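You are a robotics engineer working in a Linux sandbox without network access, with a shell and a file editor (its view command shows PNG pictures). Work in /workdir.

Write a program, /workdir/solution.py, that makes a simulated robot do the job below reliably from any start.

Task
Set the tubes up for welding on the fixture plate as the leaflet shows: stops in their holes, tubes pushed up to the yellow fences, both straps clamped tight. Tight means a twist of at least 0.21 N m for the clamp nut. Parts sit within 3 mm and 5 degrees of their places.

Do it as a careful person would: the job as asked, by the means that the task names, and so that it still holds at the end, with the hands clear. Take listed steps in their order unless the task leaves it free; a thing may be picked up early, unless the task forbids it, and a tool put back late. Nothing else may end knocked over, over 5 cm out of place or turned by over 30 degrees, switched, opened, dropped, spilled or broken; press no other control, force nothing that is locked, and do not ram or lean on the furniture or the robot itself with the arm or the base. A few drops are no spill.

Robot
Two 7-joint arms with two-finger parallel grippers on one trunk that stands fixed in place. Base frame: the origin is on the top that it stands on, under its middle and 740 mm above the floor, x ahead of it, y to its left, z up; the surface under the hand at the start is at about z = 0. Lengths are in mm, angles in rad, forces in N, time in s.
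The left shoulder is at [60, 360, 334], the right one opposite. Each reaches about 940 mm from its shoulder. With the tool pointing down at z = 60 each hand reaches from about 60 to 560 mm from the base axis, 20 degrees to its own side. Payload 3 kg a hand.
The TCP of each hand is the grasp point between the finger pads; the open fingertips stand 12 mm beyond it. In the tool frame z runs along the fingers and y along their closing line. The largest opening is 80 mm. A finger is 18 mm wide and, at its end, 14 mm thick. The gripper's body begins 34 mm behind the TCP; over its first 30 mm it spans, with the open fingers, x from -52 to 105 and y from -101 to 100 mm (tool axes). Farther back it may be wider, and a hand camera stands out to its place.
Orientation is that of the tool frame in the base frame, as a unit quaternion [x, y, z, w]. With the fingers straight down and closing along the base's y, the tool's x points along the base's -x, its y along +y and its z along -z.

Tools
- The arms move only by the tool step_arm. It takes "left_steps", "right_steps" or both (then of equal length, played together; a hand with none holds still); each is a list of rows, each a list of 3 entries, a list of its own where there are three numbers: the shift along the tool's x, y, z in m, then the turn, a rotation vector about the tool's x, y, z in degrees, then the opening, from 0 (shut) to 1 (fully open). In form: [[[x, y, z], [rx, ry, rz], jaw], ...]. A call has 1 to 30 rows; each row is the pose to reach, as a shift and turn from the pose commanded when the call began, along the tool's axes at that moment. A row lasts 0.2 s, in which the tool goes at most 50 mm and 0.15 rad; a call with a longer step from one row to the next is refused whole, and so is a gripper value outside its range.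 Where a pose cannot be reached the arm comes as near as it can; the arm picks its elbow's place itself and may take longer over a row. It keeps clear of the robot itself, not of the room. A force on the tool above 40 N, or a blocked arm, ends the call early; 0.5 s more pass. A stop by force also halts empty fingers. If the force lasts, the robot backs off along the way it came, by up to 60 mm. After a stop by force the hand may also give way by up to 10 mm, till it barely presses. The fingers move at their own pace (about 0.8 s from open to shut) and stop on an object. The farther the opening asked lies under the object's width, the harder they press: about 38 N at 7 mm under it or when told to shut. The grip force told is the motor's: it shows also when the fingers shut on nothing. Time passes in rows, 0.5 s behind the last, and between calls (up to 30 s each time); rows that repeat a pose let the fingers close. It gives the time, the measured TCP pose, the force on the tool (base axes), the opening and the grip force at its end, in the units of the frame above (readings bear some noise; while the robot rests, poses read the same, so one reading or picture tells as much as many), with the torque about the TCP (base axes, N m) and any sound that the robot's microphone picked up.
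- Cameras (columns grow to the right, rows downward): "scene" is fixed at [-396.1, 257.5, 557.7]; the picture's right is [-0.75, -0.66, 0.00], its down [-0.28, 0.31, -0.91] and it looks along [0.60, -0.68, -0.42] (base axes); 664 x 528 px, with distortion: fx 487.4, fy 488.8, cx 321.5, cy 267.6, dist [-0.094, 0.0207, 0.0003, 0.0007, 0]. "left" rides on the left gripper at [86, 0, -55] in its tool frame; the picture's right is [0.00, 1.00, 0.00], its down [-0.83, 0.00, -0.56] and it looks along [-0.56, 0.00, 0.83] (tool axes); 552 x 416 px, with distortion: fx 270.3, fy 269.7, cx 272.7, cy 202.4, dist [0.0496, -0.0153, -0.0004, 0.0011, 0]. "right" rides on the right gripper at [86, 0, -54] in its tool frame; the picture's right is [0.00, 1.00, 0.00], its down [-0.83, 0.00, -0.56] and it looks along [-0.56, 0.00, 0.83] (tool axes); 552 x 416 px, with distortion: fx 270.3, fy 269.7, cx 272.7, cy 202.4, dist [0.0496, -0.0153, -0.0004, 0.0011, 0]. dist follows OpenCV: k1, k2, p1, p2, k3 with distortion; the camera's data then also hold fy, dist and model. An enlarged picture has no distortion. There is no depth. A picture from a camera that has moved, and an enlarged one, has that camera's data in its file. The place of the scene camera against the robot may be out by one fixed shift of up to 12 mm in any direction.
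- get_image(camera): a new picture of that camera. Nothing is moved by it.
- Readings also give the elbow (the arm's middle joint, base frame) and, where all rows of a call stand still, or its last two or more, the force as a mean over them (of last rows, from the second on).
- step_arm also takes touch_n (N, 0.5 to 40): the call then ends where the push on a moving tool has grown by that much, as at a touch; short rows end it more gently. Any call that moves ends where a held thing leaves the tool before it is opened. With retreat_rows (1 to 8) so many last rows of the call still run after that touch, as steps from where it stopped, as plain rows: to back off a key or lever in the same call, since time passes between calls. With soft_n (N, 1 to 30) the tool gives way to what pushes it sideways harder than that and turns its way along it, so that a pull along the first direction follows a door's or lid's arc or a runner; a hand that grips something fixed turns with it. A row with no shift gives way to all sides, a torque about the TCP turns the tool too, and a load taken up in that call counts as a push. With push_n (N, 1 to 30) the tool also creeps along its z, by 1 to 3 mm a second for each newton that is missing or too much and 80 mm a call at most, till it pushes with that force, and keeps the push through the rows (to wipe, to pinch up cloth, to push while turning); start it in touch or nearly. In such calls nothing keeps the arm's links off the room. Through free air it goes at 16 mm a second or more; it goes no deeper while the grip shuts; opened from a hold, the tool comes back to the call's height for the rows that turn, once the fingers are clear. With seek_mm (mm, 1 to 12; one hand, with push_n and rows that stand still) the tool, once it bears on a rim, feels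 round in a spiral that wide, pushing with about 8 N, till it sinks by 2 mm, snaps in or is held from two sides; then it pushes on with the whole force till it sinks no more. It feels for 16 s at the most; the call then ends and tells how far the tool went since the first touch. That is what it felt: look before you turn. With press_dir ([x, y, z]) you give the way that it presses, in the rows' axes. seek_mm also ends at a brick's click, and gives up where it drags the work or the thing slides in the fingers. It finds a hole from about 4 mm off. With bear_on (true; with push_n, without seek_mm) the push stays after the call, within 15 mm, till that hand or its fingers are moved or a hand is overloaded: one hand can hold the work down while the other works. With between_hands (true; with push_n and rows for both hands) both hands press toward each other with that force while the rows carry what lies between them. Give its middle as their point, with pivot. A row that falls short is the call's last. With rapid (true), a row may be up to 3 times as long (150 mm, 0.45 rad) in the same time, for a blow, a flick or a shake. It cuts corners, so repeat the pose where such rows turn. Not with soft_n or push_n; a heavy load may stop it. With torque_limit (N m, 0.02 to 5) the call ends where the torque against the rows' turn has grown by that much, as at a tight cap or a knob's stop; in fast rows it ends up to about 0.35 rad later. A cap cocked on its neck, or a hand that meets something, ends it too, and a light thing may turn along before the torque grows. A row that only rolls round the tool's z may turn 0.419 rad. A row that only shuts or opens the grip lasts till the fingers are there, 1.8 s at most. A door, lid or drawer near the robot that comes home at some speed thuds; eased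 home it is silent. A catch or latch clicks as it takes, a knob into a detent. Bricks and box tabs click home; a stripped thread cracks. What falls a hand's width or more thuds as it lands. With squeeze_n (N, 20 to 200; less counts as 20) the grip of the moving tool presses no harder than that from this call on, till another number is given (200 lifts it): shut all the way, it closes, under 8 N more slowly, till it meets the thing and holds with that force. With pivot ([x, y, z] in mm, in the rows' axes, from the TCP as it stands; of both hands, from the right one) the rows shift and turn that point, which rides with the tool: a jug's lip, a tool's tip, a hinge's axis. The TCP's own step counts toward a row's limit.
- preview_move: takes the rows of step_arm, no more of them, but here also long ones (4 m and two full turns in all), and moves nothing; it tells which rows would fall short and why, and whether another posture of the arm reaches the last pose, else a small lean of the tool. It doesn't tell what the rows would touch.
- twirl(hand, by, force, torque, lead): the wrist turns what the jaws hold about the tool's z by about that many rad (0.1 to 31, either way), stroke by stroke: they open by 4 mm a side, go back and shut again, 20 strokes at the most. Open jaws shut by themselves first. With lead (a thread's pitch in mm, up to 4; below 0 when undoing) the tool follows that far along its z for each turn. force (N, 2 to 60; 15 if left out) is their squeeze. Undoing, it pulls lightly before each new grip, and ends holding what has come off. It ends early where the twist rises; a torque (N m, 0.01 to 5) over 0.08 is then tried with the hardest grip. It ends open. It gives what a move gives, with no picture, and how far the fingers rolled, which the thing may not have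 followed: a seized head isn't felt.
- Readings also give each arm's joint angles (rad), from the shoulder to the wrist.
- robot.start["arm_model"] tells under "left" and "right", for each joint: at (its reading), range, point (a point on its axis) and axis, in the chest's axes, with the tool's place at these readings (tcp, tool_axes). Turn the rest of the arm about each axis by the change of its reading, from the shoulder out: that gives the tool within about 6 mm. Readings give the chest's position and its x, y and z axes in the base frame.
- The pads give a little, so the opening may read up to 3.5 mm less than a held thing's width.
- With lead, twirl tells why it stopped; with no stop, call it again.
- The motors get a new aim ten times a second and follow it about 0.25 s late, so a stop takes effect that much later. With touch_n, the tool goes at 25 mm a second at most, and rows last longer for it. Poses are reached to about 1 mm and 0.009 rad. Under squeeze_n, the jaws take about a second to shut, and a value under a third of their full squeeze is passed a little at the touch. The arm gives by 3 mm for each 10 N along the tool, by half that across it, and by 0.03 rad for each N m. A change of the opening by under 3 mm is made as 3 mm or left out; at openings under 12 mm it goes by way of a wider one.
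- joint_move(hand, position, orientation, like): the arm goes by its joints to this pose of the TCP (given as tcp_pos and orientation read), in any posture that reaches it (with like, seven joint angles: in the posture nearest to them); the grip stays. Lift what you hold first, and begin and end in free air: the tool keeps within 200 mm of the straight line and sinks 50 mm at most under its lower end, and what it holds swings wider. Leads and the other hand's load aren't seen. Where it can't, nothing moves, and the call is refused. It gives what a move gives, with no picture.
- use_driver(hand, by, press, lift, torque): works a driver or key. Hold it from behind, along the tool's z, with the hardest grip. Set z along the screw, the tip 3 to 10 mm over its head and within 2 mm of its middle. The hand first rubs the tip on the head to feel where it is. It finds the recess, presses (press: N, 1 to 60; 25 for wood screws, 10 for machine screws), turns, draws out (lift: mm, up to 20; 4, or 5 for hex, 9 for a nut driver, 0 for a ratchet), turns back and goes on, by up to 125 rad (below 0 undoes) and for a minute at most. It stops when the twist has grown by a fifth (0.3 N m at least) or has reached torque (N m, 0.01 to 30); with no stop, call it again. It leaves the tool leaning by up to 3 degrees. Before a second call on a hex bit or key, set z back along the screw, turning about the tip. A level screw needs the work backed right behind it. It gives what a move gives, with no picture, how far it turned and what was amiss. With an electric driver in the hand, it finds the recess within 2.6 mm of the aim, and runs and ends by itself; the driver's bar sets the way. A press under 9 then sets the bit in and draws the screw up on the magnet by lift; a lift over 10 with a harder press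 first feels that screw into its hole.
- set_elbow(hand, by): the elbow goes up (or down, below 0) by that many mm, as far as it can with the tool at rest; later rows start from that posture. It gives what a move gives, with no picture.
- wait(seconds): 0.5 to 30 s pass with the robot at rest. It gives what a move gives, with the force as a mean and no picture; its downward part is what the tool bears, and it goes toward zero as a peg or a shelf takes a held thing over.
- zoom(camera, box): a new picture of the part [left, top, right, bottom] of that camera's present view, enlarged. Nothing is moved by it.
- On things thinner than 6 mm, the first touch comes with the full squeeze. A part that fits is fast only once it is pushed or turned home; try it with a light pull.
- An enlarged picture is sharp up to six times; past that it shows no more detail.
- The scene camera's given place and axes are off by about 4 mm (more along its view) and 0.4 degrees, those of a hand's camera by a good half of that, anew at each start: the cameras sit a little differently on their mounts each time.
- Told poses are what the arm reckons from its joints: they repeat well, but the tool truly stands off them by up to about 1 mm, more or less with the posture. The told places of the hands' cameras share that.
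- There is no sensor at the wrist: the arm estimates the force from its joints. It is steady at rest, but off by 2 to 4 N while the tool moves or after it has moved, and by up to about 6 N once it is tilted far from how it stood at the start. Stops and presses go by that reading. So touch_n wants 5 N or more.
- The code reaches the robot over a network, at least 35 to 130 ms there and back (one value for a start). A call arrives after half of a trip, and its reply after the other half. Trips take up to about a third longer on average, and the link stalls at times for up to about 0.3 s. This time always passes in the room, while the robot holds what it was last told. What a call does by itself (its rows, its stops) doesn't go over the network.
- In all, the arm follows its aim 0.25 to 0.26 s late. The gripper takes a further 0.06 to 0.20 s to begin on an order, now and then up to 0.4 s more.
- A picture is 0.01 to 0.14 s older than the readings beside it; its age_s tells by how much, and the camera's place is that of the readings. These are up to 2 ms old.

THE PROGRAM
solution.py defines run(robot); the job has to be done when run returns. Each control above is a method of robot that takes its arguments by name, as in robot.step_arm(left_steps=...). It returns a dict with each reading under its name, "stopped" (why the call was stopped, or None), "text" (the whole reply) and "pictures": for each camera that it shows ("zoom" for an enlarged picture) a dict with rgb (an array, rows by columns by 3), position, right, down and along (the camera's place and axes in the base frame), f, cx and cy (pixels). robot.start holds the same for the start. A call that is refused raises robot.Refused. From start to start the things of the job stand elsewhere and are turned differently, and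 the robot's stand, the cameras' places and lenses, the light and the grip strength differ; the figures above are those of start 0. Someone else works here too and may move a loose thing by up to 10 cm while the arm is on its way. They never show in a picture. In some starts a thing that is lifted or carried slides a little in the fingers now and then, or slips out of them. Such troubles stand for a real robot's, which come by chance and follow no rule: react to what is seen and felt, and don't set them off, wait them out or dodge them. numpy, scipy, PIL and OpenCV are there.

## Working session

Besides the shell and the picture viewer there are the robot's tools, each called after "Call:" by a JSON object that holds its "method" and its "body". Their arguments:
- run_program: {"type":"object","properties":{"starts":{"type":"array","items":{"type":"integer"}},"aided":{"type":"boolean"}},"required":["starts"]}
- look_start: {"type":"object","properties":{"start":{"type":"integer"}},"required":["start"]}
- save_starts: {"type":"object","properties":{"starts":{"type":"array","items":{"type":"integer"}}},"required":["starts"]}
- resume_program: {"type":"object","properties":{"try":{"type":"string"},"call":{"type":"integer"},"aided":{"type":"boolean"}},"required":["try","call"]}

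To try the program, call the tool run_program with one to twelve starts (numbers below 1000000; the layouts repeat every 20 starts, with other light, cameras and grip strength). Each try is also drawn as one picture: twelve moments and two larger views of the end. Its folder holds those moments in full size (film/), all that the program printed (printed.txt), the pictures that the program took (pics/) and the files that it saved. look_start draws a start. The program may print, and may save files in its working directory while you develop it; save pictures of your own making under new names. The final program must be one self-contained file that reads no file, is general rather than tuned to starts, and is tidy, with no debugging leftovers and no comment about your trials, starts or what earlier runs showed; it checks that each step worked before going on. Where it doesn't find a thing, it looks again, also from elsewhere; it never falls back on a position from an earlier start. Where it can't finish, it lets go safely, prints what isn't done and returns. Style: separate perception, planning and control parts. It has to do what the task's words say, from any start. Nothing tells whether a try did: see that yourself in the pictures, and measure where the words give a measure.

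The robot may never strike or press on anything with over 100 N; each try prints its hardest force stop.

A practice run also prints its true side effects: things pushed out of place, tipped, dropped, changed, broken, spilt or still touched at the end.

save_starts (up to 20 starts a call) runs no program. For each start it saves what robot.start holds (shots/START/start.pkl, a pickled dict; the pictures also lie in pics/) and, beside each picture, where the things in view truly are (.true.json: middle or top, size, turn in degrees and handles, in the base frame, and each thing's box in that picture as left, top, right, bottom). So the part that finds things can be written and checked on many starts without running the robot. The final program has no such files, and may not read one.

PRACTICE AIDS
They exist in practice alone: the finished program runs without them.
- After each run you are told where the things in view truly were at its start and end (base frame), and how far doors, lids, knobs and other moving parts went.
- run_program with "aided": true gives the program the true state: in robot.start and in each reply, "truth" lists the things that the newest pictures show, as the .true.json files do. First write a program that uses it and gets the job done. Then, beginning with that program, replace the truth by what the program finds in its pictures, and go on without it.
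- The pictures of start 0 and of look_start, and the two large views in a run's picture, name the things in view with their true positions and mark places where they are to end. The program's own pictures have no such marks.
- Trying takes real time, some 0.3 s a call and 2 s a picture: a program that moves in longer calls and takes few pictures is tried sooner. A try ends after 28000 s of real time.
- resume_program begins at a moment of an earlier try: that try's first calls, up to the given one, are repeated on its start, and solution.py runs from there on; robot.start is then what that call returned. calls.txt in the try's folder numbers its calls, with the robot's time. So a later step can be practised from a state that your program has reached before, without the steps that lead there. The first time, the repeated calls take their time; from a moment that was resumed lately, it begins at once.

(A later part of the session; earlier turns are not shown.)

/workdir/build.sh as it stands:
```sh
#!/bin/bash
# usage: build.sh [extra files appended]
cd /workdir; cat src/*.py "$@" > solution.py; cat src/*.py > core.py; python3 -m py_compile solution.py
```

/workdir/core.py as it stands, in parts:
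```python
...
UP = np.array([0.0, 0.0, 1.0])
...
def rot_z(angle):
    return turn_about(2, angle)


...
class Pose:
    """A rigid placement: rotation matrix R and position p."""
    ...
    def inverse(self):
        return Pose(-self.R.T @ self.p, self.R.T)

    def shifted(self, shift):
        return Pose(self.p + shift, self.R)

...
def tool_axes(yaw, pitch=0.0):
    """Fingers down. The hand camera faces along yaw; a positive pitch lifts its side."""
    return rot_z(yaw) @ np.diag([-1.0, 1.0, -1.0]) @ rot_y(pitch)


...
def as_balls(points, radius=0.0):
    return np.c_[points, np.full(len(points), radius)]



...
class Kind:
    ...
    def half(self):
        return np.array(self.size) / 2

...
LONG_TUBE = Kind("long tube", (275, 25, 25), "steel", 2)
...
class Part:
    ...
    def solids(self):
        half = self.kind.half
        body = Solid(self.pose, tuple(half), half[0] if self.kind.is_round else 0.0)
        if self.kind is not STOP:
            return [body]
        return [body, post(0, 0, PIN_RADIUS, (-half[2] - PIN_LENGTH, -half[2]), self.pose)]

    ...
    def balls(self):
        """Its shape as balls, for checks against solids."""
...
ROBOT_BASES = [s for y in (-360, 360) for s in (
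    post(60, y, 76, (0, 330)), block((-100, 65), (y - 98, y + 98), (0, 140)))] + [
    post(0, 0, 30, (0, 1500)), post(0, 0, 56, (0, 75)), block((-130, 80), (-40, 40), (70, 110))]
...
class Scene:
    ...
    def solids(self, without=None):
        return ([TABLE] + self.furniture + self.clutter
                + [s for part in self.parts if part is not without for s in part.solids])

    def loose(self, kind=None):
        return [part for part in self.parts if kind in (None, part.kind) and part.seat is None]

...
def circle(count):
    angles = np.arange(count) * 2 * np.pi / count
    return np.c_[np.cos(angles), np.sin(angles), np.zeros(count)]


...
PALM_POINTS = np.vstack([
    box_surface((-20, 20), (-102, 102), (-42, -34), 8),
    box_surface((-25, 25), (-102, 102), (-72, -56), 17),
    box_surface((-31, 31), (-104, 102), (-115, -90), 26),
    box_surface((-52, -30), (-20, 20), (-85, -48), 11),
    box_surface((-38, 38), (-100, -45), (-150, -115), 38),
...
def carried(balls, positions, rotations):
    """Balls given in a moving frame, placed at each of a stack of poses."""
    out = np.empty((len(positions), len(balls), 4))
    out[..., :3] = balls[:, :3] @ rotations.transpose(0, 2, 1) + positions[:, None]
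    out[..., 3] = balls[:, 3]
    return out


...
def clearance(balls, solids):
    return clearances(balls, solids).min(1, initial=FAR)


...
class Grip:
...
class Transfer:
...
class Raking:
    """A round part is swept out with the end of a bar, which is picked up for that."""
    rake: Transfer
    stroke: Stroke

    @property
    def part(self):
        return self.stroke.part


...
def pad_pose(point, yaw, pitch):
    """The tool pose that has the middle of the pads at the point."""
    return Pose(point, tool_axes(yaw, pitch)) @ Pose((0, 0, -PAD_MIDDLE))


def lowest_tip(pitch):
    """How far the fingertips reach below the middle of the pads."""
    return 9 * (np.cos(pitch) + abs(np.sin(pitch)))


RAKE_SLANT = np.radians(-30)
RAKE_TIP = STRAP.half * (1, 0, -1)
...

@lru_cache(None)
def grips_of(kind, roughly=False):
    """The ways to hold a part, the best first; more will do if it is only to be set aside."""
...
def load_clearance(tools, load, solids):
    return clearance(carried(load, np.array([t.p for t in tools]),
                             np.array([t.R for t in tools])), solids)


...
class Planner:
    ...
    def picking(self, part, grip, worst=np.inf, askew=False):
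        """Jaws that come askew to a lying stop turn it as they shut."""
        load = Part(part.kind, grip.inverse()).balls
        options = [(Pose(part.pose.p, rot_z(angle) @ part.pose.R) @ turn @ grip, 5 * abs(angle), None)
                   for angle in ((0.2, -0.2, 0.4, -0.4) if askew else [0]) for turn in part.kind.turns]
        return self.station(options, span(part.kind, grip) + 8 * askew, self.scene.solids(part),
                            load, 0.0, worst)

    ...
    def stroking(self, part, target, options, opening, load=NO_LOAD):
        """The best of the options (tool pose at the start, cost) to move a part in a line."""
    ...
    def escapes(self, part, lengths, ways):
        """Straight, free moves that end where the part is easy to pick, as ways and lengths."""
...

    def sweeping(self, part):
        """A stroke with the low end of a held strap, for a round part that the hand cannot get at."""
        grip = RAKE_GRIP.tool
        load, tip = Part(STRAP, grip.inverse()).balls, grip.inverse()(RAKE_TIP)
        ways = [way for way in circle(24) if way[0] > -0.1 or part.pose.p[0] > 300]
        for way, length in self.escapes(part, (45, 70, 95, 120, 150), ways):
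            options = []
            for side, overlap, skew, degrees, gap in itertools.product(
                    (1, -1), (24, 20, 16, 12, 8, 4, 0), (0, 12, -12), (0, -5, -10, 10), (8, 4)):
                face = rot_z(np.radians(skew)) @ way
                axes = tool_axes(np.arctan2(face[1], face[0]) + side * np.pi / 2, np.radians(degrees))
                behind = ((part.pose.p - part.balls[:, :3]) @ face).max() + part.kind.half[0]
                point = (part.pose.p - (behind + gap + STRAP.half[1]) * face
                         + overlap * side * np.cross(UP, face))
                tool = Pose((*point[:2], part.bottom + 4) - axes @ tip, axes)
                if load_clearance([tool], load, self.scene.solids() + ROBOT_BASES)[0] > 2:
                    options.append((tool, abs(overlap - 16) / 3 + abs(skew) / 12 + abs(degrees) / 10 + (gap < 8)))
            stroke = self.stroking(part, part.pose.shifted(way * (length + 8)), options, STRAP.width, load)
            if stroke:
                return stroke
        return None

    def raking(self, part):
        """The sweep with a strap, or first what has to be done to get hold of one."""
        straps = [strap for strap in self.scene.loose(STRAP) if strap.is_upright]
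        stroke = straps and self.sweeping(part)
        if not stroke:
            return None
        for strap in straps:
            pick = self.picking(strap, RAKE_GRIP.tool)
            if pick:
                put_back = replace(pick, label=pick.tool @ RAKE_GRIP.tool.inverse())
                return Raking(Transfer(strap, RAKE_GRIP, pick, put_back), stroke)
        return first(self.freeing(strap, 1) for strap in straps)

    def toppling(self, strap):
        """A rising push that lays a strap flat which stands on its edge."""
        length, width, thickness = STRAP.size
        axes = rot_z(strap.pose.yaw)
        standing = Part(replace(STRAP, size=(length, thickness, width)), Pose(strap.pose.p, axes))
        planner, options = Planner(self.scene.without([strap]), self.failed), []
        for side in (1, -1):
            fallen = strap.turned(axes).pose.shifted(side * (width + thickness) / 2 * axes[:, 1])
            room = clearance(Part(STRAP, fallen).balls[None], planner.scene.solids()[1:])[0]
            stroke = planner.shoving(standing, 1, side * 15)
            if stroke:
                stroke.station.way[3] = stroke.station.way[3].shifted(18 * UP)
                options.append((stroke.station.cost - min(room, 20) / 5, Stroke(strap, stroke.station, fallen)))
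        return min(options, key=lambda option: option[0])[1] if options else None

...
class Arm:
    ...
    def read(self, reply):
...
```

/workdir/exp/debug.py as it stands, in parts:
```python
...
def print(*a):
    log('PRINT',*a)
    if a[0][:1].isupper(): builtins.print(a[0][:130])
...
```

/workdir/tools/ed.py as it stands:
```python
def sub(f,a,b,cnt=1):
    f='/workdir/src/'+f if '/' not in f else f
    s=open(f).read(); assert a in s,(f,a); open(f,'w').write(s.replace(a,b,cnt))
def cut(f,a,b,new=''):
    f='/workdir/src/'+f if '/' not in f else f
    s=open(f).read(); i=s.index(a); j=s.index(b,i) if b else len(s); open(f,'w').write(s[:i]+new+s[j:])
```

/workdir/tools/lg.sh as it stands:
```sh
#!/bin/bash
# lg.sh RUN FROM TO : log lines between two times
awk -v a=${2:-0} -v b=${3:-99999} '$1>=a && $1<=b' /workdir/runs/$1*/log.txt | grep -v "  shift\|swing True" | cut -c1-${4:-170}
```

View /workdir/v/t.png

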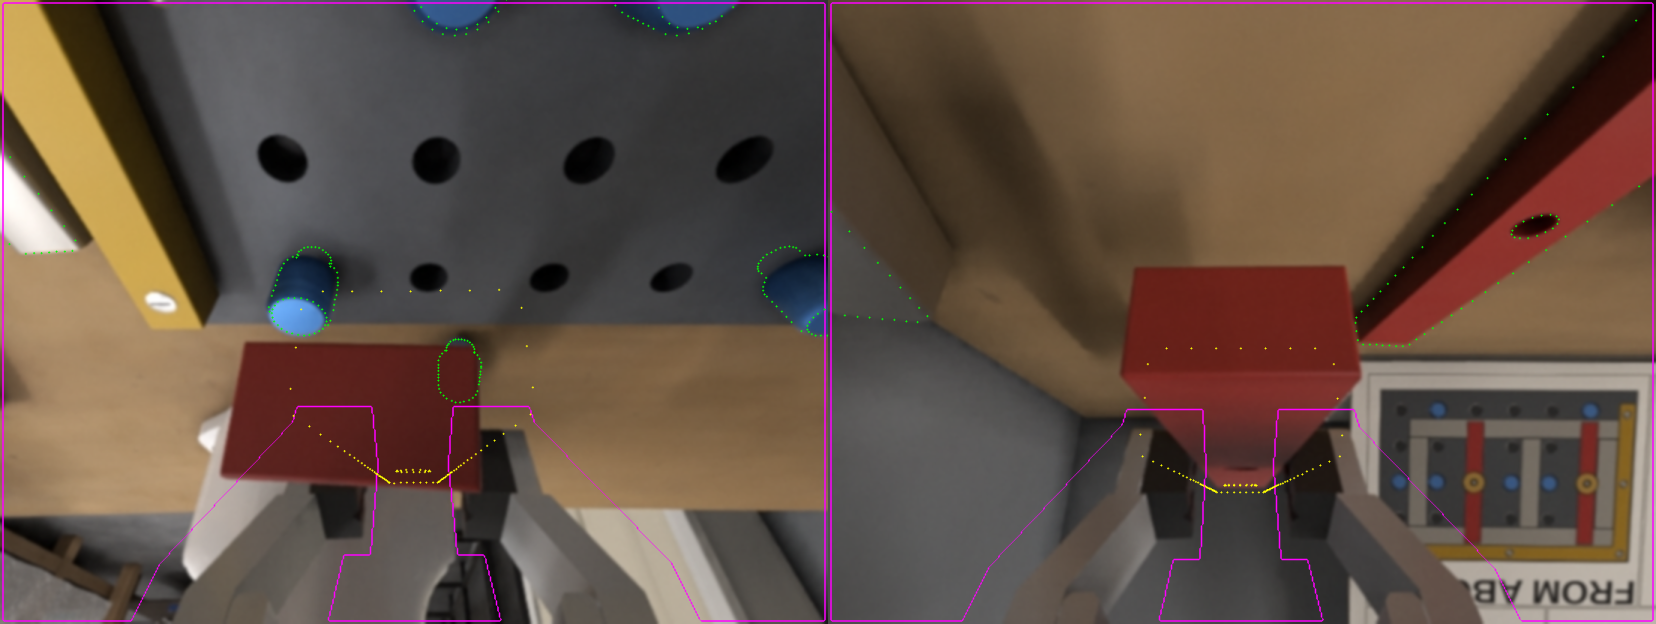

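```bash
cd /workdir && cat src/30_views.py
```

```text
# ======================================================================================
# Perception: pictures and the outlines in them
# ======================================================================================

TUBE_CORNER = 0.6        # by which the rounding takes a tube's bright top in
SOFT_OUTLINE = 0.7       # over which the sheen on a stop blurs its outline
UNSEEN_ENDS = 0.6        # what the ends of a bar count for where they are not in view
GLARE = 0.8              # the contrast at which brightness tells an edge better than colour
FINGER_HULLS = [box_surface((-11, 11), (-1.5, 16), (-8, 14), 30),
                np.vstack([box_surface((-11, 11), (4, 16), (-6, 10), 30),
                           box_surface((-13, 13), (8, 30), (-36, -20), 30)])]


def log_chroma(rgb):
    level = np.log(rgb + 4.0)
    return np.stack([level[..., 0] - level[..., 1], level[..., 2] - level[..., 1]], -1)


def wood_chroma(picture):
    """The bench's colour under the present light, against which other colours are told."""
    chroma = log_chroma(cv2.GaussianBlur(picture["rgb"].astype(np.float32), (0, 0), 1.5))
    chroma = chroma.reshape(-1, 2)
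    warmth = chroma[:, 0] - chroma[:, 1]
    middle = np.median(chroma[warmth > np.percentile(warmth, 70)], 0)
    for _ in range(5):
        middle = np.median(chroma[np.linalg.norm(chroma - middle, axis=1) < 0.12], 0)
    return middle


def ramp(value, low, high):
    return np.clip((value - low) / (high - low), 0, 1).astype(np.float32)


class View:
    """A picture of the hand camera, with the camera's pose and maps of its colours."""

    def __init__(self, picture, tool, opening, wood, mount):
        axes = np.c_[picture["right"], picture["down"], picture["along"]]
        self.told = Pose(picture["position"], Rotation.from_matrix(axes).as_matrix())
        self.tool, self.camera = tool, self.told.nudged(mount)
        self.focal = np.array([picture["f"], picture.get("fy", picture["f"])])
        self.centre = np.array([picture["cx"], picture["cy"]])
        self.distortion = np.array(picture.get("dist", np.zeros(5)), float)
        self.rgb = cv2.GaussianBlur(picture["rgb"].astype(np.float32), (0, 0), 0.8)
        self.light = cv2.GaussianBlur((picture["rgb"] / np.float32(255)) ** 2.2, (0, 0), 0.8)
        self.chroma = (log_chroma(self.rgb) - wood).astype(np.float32)
        red, blue = np.moveaxis(self.chroma, -1, 0)
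        self.colours = {
            "blue": ramp(blue - red, 0.68, 0.95),
            "red": ramp(red, 0.3, 0.5),
            "brass": ramp(-blue, 0.14, 0.28) * ramp(-abs(red), -0.35, -0.25),
            "steel": ramp(blue - red, 0.2, 0.34) * ramp(red - blue, -0.9, -0.7),
            "wood": ramp(-abs(blue + 0.03), -0.2, -0.13) * ramp(-abs(red), -0.16, -0.09)}
        self.open = self.beside_fingers(opening)

    def beside_fingers(self, opening):
        mask = np.zeros(self.rgb.shape[:2], np.uint8)
        mask[2:-2, 2:-2] = 1
        for hull, side in itertools.product(FINGER_HULLS, (1, -1)):
            corners = self.project(self.tool((hull + (0, opening / 2, 0)) * (1, side, 1)))
            cv2.fillConvexPoly(mask, cv2.convexHull(corners.round().astype(np.int32)), 0)
        return mask.astype(np.float32)

    @property
    def eye(self):
        return self.camera.p

    def project(self, points):
        local = (points - self.eye) @ self.camera.R
        xy = local[..., :2] / np.maximum(local[..., 2:], 0.05 * np.abs(local).sum(-1)[..., None])
        x, y = np.moveaxis(np.clip(xy, -1.3, 1.3), -1, 0)
        k1, k2, p1, p2, _ = self.distortion
        r2 = x * x + y * y
        bend = np.stack([2 * p1 * x * y + p2 * (r2 + 2 * x * x),
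                         2 * p2 * x * y + p1 * (r2 + 2 * y * y)], -1)
        return (xy * (1 + k1 * r2 + k2 * r2 * r2)[..., None] + bend) * self.focal + self.centre

    def rays(self, pixels):
        """Directions through the pixels, in the camera's own axes."""
        xy = ((np.asarray(pixels, float) - self.centre) / self.focal).reshape(-1, 1, 2)
        xy = cv2.undistortPoints(xy, np.eye(3), self.distortion).reshape(-1, 2)
        return np.c_[xy, np.ones(len(xy))]

    def sample(self, points, *images):
        """The images' values at a two-dimensional array of points; zero outside the picture."""
        pixels = self.project(points).astype(np.float32)
        return [cv2.remap(image, pixels, None, cv2.INTER_LINEAR) for image in images]

    def pixel_size(self, points):
        return np.linalg.norm(points - self.eye, axis=-1) / self.focal[0]

    def sees(self, points, solids):
        """Which points are in the picture, with neither fingers nor solids before them."""
        seen = self.sample(points[None], self.open)[0][0] > 0.99
        back = self.eye - points[seen]
        seen[seen] = free_run(points[seen], unit(back), solids) > np.linalg.norm(back, axis=1)
        return seen

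    def clear_of(self, solids, floor=0.0):
        """The mask of the picture where it looks past fingers and solids down to a level."""
        rows, columns = self.open.shape
        pixels = np.stack(np.meshgrid(np.arange(1.5, columns, 4), np.arange(1.5, rows, 4)), -1)
        ways = unit(self.rays(pixels.reshape(-1, 2))) @ self.camera.R.T
        run = np.minimum(free_run(self.eye[None], ways, solids), 5000)
        clear = (self.eye[2] + run * ways[:, 2] < floor + 0.5).reshape(pixels.shape[:2])
        clear = cv2.resize(clear.astype(np.float32), (columns, rows))
        return cv2.erode((clear > 0.9) * self.open, np.ones((3, 3)))


def on_level(camera, rays, z):
    """Where the rays of a camera meet the level z."""
    rays = rays @ camera.R.T
    return camera.p + rays * ((z - camera.p[2]) / rays[:, 2:])


def free_run(starts, directions, solids):
    """How far each ray runs before it meets one of the solids."""
    run = np.full(len(directions), np.inf)
    for solid in solids:
        half = np.array(solid.half)
        start, way = (starts - solid.pose.p) @ solid.pose.R, directions @ solid.pose.R + 1e-9
        a, b = (-half - start) / way, (half - start) / way
        enter, leave = np.maximum(np.minimum(a, b).max(1), 0.5), np.maximum(a, b).min(1)
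        if solid.rounding:
            flat = (way[:, :2] ** 2).sum(1)
            nearest = np.clip(-(start[:, :2] * way[:, :2]).sum(1) / flat, enter, leave)
            miss = np.linalg.norm(start[:, :2] + nearest[:, None] * way[:, :2], axis=1)
            leave = np.where(miss < half[0], leave, -1)
        run = np.where(enter < leave, np.minimum(run, enter), run)
    return run


@dataclass
class Edges:
    """Points on edges, with the direction across each edge as the eye sees it."""
    points: np.ndarray
    across: np.ndarray       # away from the thing
    outer: np.ndarray        # whether the background lies beyond the edge

    def __getitem__(self, chosen):
        return Edges(self.points[chosen], self.across[chosen], self.outer[chosen])

    @staticmethod
    def joined(pieces):
        return Edges(*(np.concatenate([getattr(piece, name) for piece in pieces])
                       for name in ("points", "across", "outer")))


def edge_piece(frame, eye, points, along, away, outer):
    """Edge points given in a frame, from the direction along the edge and one away from it."""
    across = unit(np.cross(along, points - frame.inverse()(eye)))
    across = across * np.sign((across * away).sum(-1, keepdims=True) + 1e-9)
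    return Edges(frame(points), across @ frame.R.T, np.broadcast_to(outer, len(points)))


def circle(count):
    angles = np.arange(count) * 2 * np.pi / count
    return np.c_[np.cos(angles), np.sin(angles), np.zeros(count)]


def turned_edges(frame, eye, profile):
    """The outline of a convex turned shape and the rim of its top; profile lists (r, z) upward."""
    local, radial, pieces = frame.inverse()(eye), circle(28), []
    slopes = [(0, -1)] + [(b[1] - a[1], a[0] - b[0]) for a, b in zip(profile, profile[1:])] + [(0, 1)]
    normals = [unit(r * radial + z * UP) for r, z in slopes]
    for k, (radius, z) in enumerate(profile):
        points = radius * radial + z * UP
        below, above = (((local - points) * n).sum(1) > 0 for n in normals[k:k + 2])
        outer = below != above
        away = np.where(outer[:, None], normals[k] + normals[k + 1], radial)
        piece = edge_piece(frame, eye, points, np.cross(UP, radial), away, outer)
        pieces.append(piece[outer | (above & (k == len(profile) - 1))])
    (radius, low), (_, high) = profile[:2]
    if np.hypot(*local[:2]) > radius:
        spread = np.arccos(radius / np.hypot(*local[:2]))
        for angle in np.arctan2(local[1], local[0]) + np.array([spread, -spread]):
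            away = rot_z(angle)[:, 0]
            line = radius * away + np.outer(np.arange(low + 1.5, high - 1, 3), UP)
            pieces.append(edge_piece(frame, eye, line, UP, away, True))
    return Edges.joined(pieces)


def bar_edges(solid, eye):
    """The outline of a box."""
    half, local, axes, pieces = np.array(solid.half), solid.pose.inverse()(eye), np.eye(3), []
    for k, a, b in itertools.product(range(3), (1, -1), (1, -1)):
        i, j = (k + 1) % 3, (k + 2) % 3
        if (a * local[i] > half[i]) != (b * local[j] > half[j]):
            away = a * axes[i] + b * axes[j]
            spots = np.linspace(-1, 1, (int(half[0] / 3), 7, 3)[k]) * (half[k] - 2)
            pieces.append(edge_piece(solid.pose, eye, away * half + np.outer(spots, axes[k]),
                                     axes[k], away, True))
    return Edges.joined(pieces)


def top_edges(solid, eye):
    """The edges of a tube's top; its sides mirror the bench and cannot be told from it."""
    (length, width, height), (x, y, _), pieces = solid.half, np.eye(3), []
    for side in (1, -1):
        line = np.outer(np.linspace(4 - length, length - 4, int(length / 3)), x)
        corner = (0, side * (width - TUBE_CORNER), height - TUBE_CORNER)
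        pieces.append(edge_piece(solid.pose, eye, line + corner, x, side * y, True))
        line = np.outer(np.linspace(4 - width, width - 4, 7), y)
        pieces.append(edge_piece(solid.pose, eye, line + (side * length, 0, height), y, side * x,
                                 side * solid.pose.inverse()(eye)[0] < length))
    return Edges.joined(pieces)


def bore_edges(frame, eye, radius, count=16):
    """The rim of a hole round the frame's origin."""
    radial = circle(count)
    return edge_piece(frame, eye, radius * radial, np.cross(UP, radial), -radial, False)


def part_edges(part, eye):
    kind, solids = part.kind, part.solids
    if kind is STOP:
        pieces = []
        for profile, other in zip(STOP_PROFILES, solids[::-1]):
            piece = turned_edges(part.pose, eye, profile)
            beyond = piece.points + 1.5 * piece.across
            way = unit(eye - beyond)
            hidden = np.isfinite(free_run(beyond - 60 * way, way, [other]))
            pieces.append(piece[~hidden | (~piece.outer & (other is solids[1]))])
    elif kind is NUT:
        pieces = [turned_edges(part.pose, eye, NUT_PROFILE)]
    else:
        pieces = [(bar_edges if kind is STRAP else top_edges)(solids[0], eye)]
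    if kind.bore and part.is_upright:
        pieces.append(bore_edges(part.pose @ Pose(kind.half[2] * UP), eye, kind.bore / 2))
    return Edges.joined(pieces)


def find_edges(view, edges, colour, reach):
    """How far across from each expected edge the picture has one, and whether it has one."""
    pixel = np.maximum(view.pixel_size(edges.points), SOFT_OUTLINE * (colour == "blue"))
    count = int(np.clip(2 * reach / np.median(pixel), 5, 60))
    steps = np.arange(-count - 4, count + 5) / 2
    line = edges.points[:, None] + (pixel[:, None] * steps)[..., None] * edges.across[:, None]
    light, chroma, inside, free = view.sample(line, view.light, view.chroma,
                                              view.colours[colour or "steel"], view.open)
    slope = np.linalg.norm(light[:, 5:-3] - light[:, 3:-5], axis=-1)
    contrast = slope / (light[:, 4:-4].mean(-1) + 0.02)
    fitting = in_view = (free[:, :-8] > 0.99) & (free[:, 8:] > 0.99)
    if colour:
        ends = 1 - (0.6 if colour == "steel" else 0.9) * inside[:, 8:] * edges.outer[:, None]
        fitting = fitting * inside[:, :-8] * ends
    if colour not in (None, "steel"):
        change = np.linalg.norm(chroma[:, 5:-3] - chroma[:, 3:-5], axis=-1)
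        glaring = (contrast * inside[:, :-8]).max(1) > np.maximum(GLARE, 6 * change.max(1))
        fitting[glaring] = (in_view * inside[:, :-8])[glaring]
        by_colour = edges.outer & ~glaring
        slope[by_colour], contrast[by_colour] = change[by_colour], 2 * change[by_colour]
    peak = np.zeros(slope.shape, bool)
    peak[:, 1:-1] = (slope[:, 1:-1] >= slope[:, :-2]) & (slope[:, 1:-1] >= slope[:, 2:])
    strength = np.minimum(contrast, 0.7) * fitting * peak
    best = (strength * np.exp(-(steps[4:-4] * 2 / count) ** 2)).argmax(1).clip(1, 2 * count - 1)
    rows = np.arange(len(best))
    before, at, after = (slope[rows, best + d] for d in (-1, 0, 1))
    between_samples = np.clip((before - after) / (2 * (before - 2 * at + after) - 1e-9), -0.5, 0.5)
    return (best - count + between_samples) / 2 * pixel, strength[rows, best] > 0.055


@dataclass
class Fit:
    part: Part
    match: float             # the share of the outline in view that the pictures bear out
    seen: float              # the share of the outline that is in view, in the best picture
    ends: float = UNSEEN_ENDS    # as match, for the edges that fix a bar along its length


def fit_part(part, views, solids, freedom, reach, axes=None):
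    """Moves a part till its outline matches the views.

    freedom holds standard deviations for shifts and turns along the axes given.
    """
    axes, freedom = np.eye(3) if axes is None else axes, np.array(freedom, float)
    pose, moved = part.pose, np.zeros(6)
    solids = [s for s in solids if s.distance(pose.p) < 350]
    for share in (1, 1, 0.6, 0.35, 0.2, 0):
        rows, gaps, found, sizes, outer, seen = [], [], [], [], [], 0.0
        for view in views:
            edges = part_edges(Part(part.kind, pose), view.eye)
            pixel = view.pixel_size(edges.points)[:, None]
            visible = view.sees(edges.points + 2 * pixel * edges.across + 0.5 * UP, solids)
            visible &= view.sees(edges.points - 2 * pixel * edges.across, [])
            seen = max(seen, visible[edges.outer].mean())
            if visible.sum() >= 4:
                edges = edges[visible]
                gap, is_there = find_edges(view, edges, part.kind.colour, reach * share)
                rows.append(np.c_[edges.across @ axes,
                                  np.cross(edges.points - pose.p, edges.across) @ axes])
                gaps, found = gaps + [gap], found + [is_there]
                sizes, outer = sizes + [pixel[visible, 0]], outer + [edges.outer]
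        if not rows:
            return Fit(part, 0.0, seen)
        rows, gaps, found, sizes, outer = map(np.concatenate, (rows, gaps, found, sizes, outer))
        noise, step = 0.25 + 0.6 * sizes, np.zeros(6)
        for width in (noise + reach * share, noise + 0.4 * reach * share, noise + 0.2 * reach * share):
            weight = found / noise ** 2 / (1 + ((gaps - rows @ step) / width) ** 2) ** 2 / 4
            stiffness = rows.T @ (weight[:, None] * rows) + np.diag(1 / freedom ** 2)
            step = np.linalg.solve(stiffness, rows.T @ (weight * gaps) - moved / freedom ** 2)
        moved += step
        pose = Pose(pose.p + axes @ step[:3],
                    Rotation.from_rotvec(axes @ step[3:]).as_matrix() @ pose.R)
    close = found & (np.abs(gaps - rows @ step) < np.maximum(2.2 * noise, 1.1))
    fit = Fit(Part(part.kind, pose, part.seat), close[outer].mean() if outer.any() else 0.0, seen)
    lengthwise = rows[:, :3] @ axes.T @ pose.R[:, 0]
    ends = [close[end].mean() for end in (lengthwise > 0.3, lengthwise < -0.3) if end.sum() > 3]
    if ends and not part.kind.is_round and (part.seat is None or part.kind is LONG_TUBE):
        fit.ends = (np.mean(ends) + min(ends)) / 2
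        fit.match = min(fit.match, 0.3 + fit.ends)
    return fit


def fit_lengthwise(part, *arguments):
    """As fit_part; a bar whose sides are found, but not its ends, is tried further along."""
    fit = fit_part(part, *arguments)
    if fit.ends < 0.55 and fit.match >= 0.3 + fit.ends:
        for along in (10, -10, 20, -20, 31, -31, 42, -42):
            other = fit_part(replace(fit.part, pose=fit.part.pose @ Pose((along, 0, 0))), *arguments)
            if other.ends > 0.7 and other.match > fit.match + 0.1:
                return other
    return fit
```

```bash
cd /workdir && export OMP_NUM_THREADS=1; cat > /tmp/e6.py <<'EOF'
exec(open('tools/ed.py').read())
f='src/50_handling.py'
cut(f,"RAKE_SLANT = np.radians(-30)","@lru_cache(None)\ndef grips_of",'''RAKE_SLANT = np.radians(30)
RAKE_GRIP = Grip(pad_pose((18, 0, lowest_tip(RAKE_SLANT) - 4.5), 0, RAKE_SLANT), 0.0)
RAKE_TIP = LONG_TUBE.half * (-1, 0, -1)


''')
cut(f,"    def sweeping(self, part):","    def toppling(self, strap):",'''    def sweeping(self, part):
        """A stroke with the low end of a held tube, for a round part that the hand cannot get at."""
        grip = RAKE_GRIP.tool
        load, tip = Part(LONG_TUBE, grip.inverse()).balls, grip.inverse()(RAKE_TIP)
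        ways = [way for way in circle(24) if way[0] > -0.1 or part.pose.p[0] > 300]
        for way, length in self.escapes(part, (45, 70, 95, 120, 150), ways):
            options = []
            for side, overlap, skew, degrees, gap in itertools.product(
                    (1, -1), range(-8, 21, 4), (0, 12, -12), (0, 5, -5, -10), (8, 4)):
                face = rot_z(np.radians(skew)) @ way
                axes = tool_axes(np.arctan2(face[1], face[0]) - side * np.pi / 2, np.radians(degrees))
                behind = ((part.pose.p - part.balls[:, :3]) @ face).max() + part.kind.half[0]
                point = (part.pose.p - (behind + gap + LONG_TUBE.half[1]) * face
                         + overlap * side * np.cross(UP, face))
                tool = Pose((*point[:2], part.bottom + 4) - axes @ tip, axes)
                if load_clearance([tool], load, self.scene.solids() + ROBOT_BASES)[0] > 2:
                    options.append((tool, abs(overlap - 8) / 3 + abs(skew) / 12 + abs(degrees) / 10 + (gap < 8)))
            stroke = self.stroking(part, part.pose.shifted(way * (length + 8)), options, LONG_TUBE.width, load)
            if stroke:
                return stroke
        return None

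    def raking(self, part):
        """The sweep with a long tube, which is then put back where it lay."""
        for tube in self.scene.loose(LONG_TUBE):
            pick = self.picking(tube, RAKE_GRIP.tool)
            if pick:
                put_back = replace(pick, label=pick.tool @ RAKE_GRIP.tool.inverse())
                stroke = self.sweeping(part)
                return stroke and Raking(Transfer(tube, RAKE_GRIP, pick, put_back), stroke)
        return None

''')
sub(f,"swept out with the end of a bar,","swept out with the end of a tube,")
EOF
python3 /tmp/e6.py && ./build.sh exp/debug.py && (timeout 560 python3 tools/mock.py -p 3 & timeout 560 python3 tools/mock.py -p 19; wait) | cut -c1-630; python3 - <<'EOF'
from core import *
g=RAKE_GRIP.tool; print(clearance(carried(as_balls(PALM_POINTS),g.p[None],g.R[None]),Part(LONG_TUBE,Pose()).solids), g.inverse()(RAKE_TIP))
EOF
```

```text
19 OK 27s rake the stop at (137, -435) by [  -0. -128.    0.] (256,-424,122 y-12 p-10) c11.4; aside:long ; stL p0>p0 c2; aside:stop; stL p50>p-40 c3; shove o66 (287,-464,39 y180 p0) c1.2; aside:strap; drag:short 65
3 OK 48s aside:stop; rake the stop at (169, -373) by [ -0. -78.   0.] (276,-340,113 y0 p-5) c2.9; aside:long ; rake the stop at (81, -465) by [78.  0.  0.] (73,-583,122 y-78 p-10) c10.0; aside:long ; shove o36 (300,-314,39 y180 p0) c1.8; aside:strap; drag:short 120
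[13.46152423] [124.51983597   0.          98.32531755]
```

```bash
cd /workdir && grep -n "put_in long" runs/034_start78/log.txt; tools/lg.sh 034_start78 330 600 190 | head -90
```

```text
67: 294 == put_in long tube [ 25.5 -99.5  12.5] ck8
98: 400 == put_in long tube [-123.5  -99.5   12.5] ck9
 332   settle v30 long tube m 0.82 s 1.00 d [ 0.82 -1.06  0.  ] at [ 320.18 -375.12   32.46] e 1.00
 332   inspect v30 long tube [-20.33 -10.65   0.  ] deg -0.01
 332 shove {} 0.0 the long tube at (320, -375) [-0.   10.65 -0.  ] (320,-536,39.0 y0 p0) cost 0.3
 343   descend gap 0.0 off [-0.27 -0.03] cmd [ 0.17  0.03 -0.14] deg 0.11 F [ 1.  -1.1  1.8] 
 345   play True [ 320.2 -516.1   39.9] want [ 319.97 -514.92   38.96] F [-0.1 -5.1  4.7] 
 353   settle v31 long tube m 0.86 s 1.00 d [-0.06 -0.32  0.  ] at [ 319.9  -364.94   32.46] e 1.00
 353   inspect v31 long tube [-20.3   -0.38   0.  ] deg 0.14
 353 shove {} 0.0 the long tube at (320, -365) [20.3   0.06 -0.  ] (289,-340,39.0 y-179 p0) cost 0.9
 364   descend gap -0.2 off [-0.32  0.04] cmd [0.02 0.06 0.16] deg 0.32 F [1.3 1.3 1.5] 
 366   play True [ 318.2 -340.3   38.9] want [ 319.92 -340.25   38.96] F [-6.5 -0.2  2.7] 
 373   settle v32 long tube m 0.87 s 1.00 d [-1.38 -0.36  0.  ] at [ 338.91 -365.31   32.46] e 1.00
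 373   inspect v32 long tube [-1.35 -0.59  0.  ] deg 0.41
 373 shove {} 0.0 the long tube at (339, -365) [1.35 0.01 0.  ] (308,-365,39.0 y0 p0) cost 0.2
 388   descend gap 0.2 off [ 0.16 -0.27] cmd [ 0.04 -0.13  0.45] deg 0.12 F [ 1.8 -0.8  1.6] 
 390   play True [ 318.2 -365.4   38.4] want [ 320.   -365.35   38.96] F [-3.2  0.4  2.7] 
 400   settle v33 long tube m 0.86 s 1.00 d [ 0.04 -0.32  0.  ] at [ 340.33 -365.52   32.46] e 1.00
 400   inspect v33 long tube [-0.19 -0.58  0.  ] deg -0.31
 400 == put_in long tube [-123.5  -99.5   12.5] ck9
 400 pick the long tube at (374, 4) cost 0.4 0.3 3.2 (362,4,20.0 y1 p0) -> (219,-487,40.0 y90 p0) open 41.0 35.0
 408   settle v34 long tube m 1.00 s 0.84 d [ 1.   -0.29  0.  ] at [375.28   3.99  12.46] e 1.00
 412   descend gap 0.6 off [ 0.12 -0.18] cmd [ 0.28 -0.11  0.26] deg 0.48 F [0.  0.7 2.4] 
 415   picked w 25.2 F [-0.6  0.8 -2.3]
 426   held v35 m 0.72 s 0.35 d [-0.    0.03  0.06] deg [ 0.   -0.1  -0.03] e 0.60
 431   play False [ 219.1 -485.6   41.2] want [ 218.56 -485.93   39.25] F [ 1.  -0.2 -2.2] in row 6 : changed by as much as was asked
 432   play False [ 219.6 -485.9   41.2] want [ 218.56 -485.93   39.25] F [ 1.  -0.4 -2.2] in row 2 : changed by as much as was asked
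 432   descend gap 0.5 off [0.67 0.46] cmd [0.67 0.46 0.52] deg 0.15 F [ 1.  -0.4 -2.2] in row 2 : changed by as much as was asked
 442   settle v36 long tube m 1.00 s 1.00 d [-0.26 -1.3   0.  ] at [ 219.35 -475.32   32.46] e 1.00
 442   inspect v36 long tube [  28.44 -110.61    0.  ] deg -0.06
 442 shove {'firmly': False} 0.0 the long tube at (220, -475) [  0.09 103.58  -0.  ] (220,-631,39.0 y-90 p0) cost 0.6
 455   descend gap 0.5 off [0.27 0.26] cmd [-0.17  0.04  0.05] deg 0.20 F [0.7 1.  1.1] 
 461   play True [ 219.8 -519.5   39. ] want [ 219.72 -519.38   38.96] F [ 0.4 -0.3  0.5] 
 462   creep left 0.02 cmd 0.21 F [1.2 0.  0.8]
 472   settle v37 long tube m 0.98 s 1.00 d [ 1.09 -0.04  0.  ] at [ 220.94 -371.72   32.46] e 1.00
 472   inspect v37 long tube [29.69 -7.26 -0.  ] deg -0.31
 472 shove {'firmly': False} 0 the long tube at (221, -372) [-31.49  -0.01   0.  ] (257,-247,40.9 y-89 p-15) cost 3.7
 487   descend gap -0.1 off [ 0.31 -0.26] cmd [-0.11 -0.04  0.18] deg 0.31 F [0.5 1.4 0.8] 
 490   play True [ 217.5 -246.4   40.8] want [ 217.16 -246.65   40.88] F [ 1.  -1.1  1.8] 
 491   creep left 0.14 cmd 0.20 F [ 1.1 -1.3  1.5]
 501   settle v38 long tube m 0.98 s 1.00 d [18.11 -1.01  0.  ] at [ 207.61 -372.92   32.46] e 1.00
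 501   inspect v38 long tube [16.45 -8.43  0.  ] deg 8.68
 501 shove {'firmly': False} 36 the long tube at (208, -373) [-18.25  -0.    -0.  ] (236,-340,47.9 y-179 p-15) cost 4.3
 517   descend gap -0.6 off [-0.09 -0.16] cmd [ 0.09  0.06 -0.22] deg 0.31 F [ 0.5 -0.9 -0.1] 
 519   play True [ 214.8 -339.2   47.9] want [ 214.98 -339.65   47.88] F [ 2.7 -0.5 -1.1] 
 522   creep left -0.08 cmd -0.34 F [ 2.9 -0.5 -1.1]
 532   settle v39 long tube m 0.95 s 1.00 d [-0.11  3.77  0.  ] at [ 189.38 -369.31   32.46] e 1.00
 532   inspect v39 long tube [-1.78 -4.97  0.  ] deg 0.26
 544 PRINT Planning anew: the stop at (160, -462) is not down in its place.
 544 == put_in stop [-150.  -200.    11.5] ck10
 546   settle v43 long tube m 0.92 s 1.00 d [0.11 0.13 0.  ] at [ 189.62 -369.49   32.46] e 1.00
 546   inspect v43 long tube [-1.77 -5.08  0.  ] deg 0.29
 546 shove {} 0.0 the long tube at (190, -370) [-0.03  5.07 -0.  ] (190,-530,39.0 y-179 p0) cost 0.4
 558   descend gap 0.6 off [-0.09 -0.37] cmd [-0.51 -0.03  0.06] deg 0.36 F [1.1 0.2 1.3] 
 560   play False [ 190.  -516.    39.9] want [ 190.3  -514.96   38.96] F [ 1.6 -1.5  2.6] in row 5 : changed by as much as was asked
 569   settle v44 long tube m 0.94 s 1.00 d [-0.04  0.3   0.  ] at [ 189.46 -364.36   32.46] e 1.00
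 569   inspect v44 long tube [-1.93 -0.41  0.  ] deg 0.61
 571   settle v45 long tube m 0.92 s 1.00 d [ 0.03 -0.37  0.  ] at [ 189.39 -365.44   32.46] e 1.00
 571   inspect v45 long tube [-1.84 -0.51  0.  ] deg 0.58
 573   settle v46 long tube m 0.95 s 1.00 d [ 0.05 -0.32  0.  ] at [ 189.49 -365.49   32.46] e 1.00
 573   inspect v46 long tube [-1.83 -0.53  0.  ] deg 0.58
 576   settle v47 long tube m 0.91 s 1.00 d [-0.   -0.26  0.  ] at [ 189.46 -365.44   32.46] e 1.00
 576   inspect v47 long tube [-1.82 -0.53  0.  ] deg 0.58
 578   settle v48 long tube m 0.95 s 1.00 d [-0.08 -0.2   0.  ] at [ 189.39 -365.39   32.46] e 1.00
 578   inspect v48 long tube [-1.81 -0.47  0.  ] deg 0.57
 580   settle v49 long tube m 0.95 s 1.00 d [-0.03 -0.33  0.  ] at [ 189.45 -365.46   32.46] e 1.00
 580   inspect v49 long tube [-1.79 -0.48  0.  ] deg 0.57
 580 PRINT Looking again: the long tube at (189, -365) does not go home.
 600   review v55 False lo(-0.8,-0.8,0.1) lo(-2.4,-0.7,0.9)
 600 stock v55 13s [2, 0, 3, 2, 2] plate [ 314.77 -265.13   19.96] clutter [[-82.0, -619.0, 62.0]]
 600 == put_in stop [-150.     0.    11.5] ck11
```

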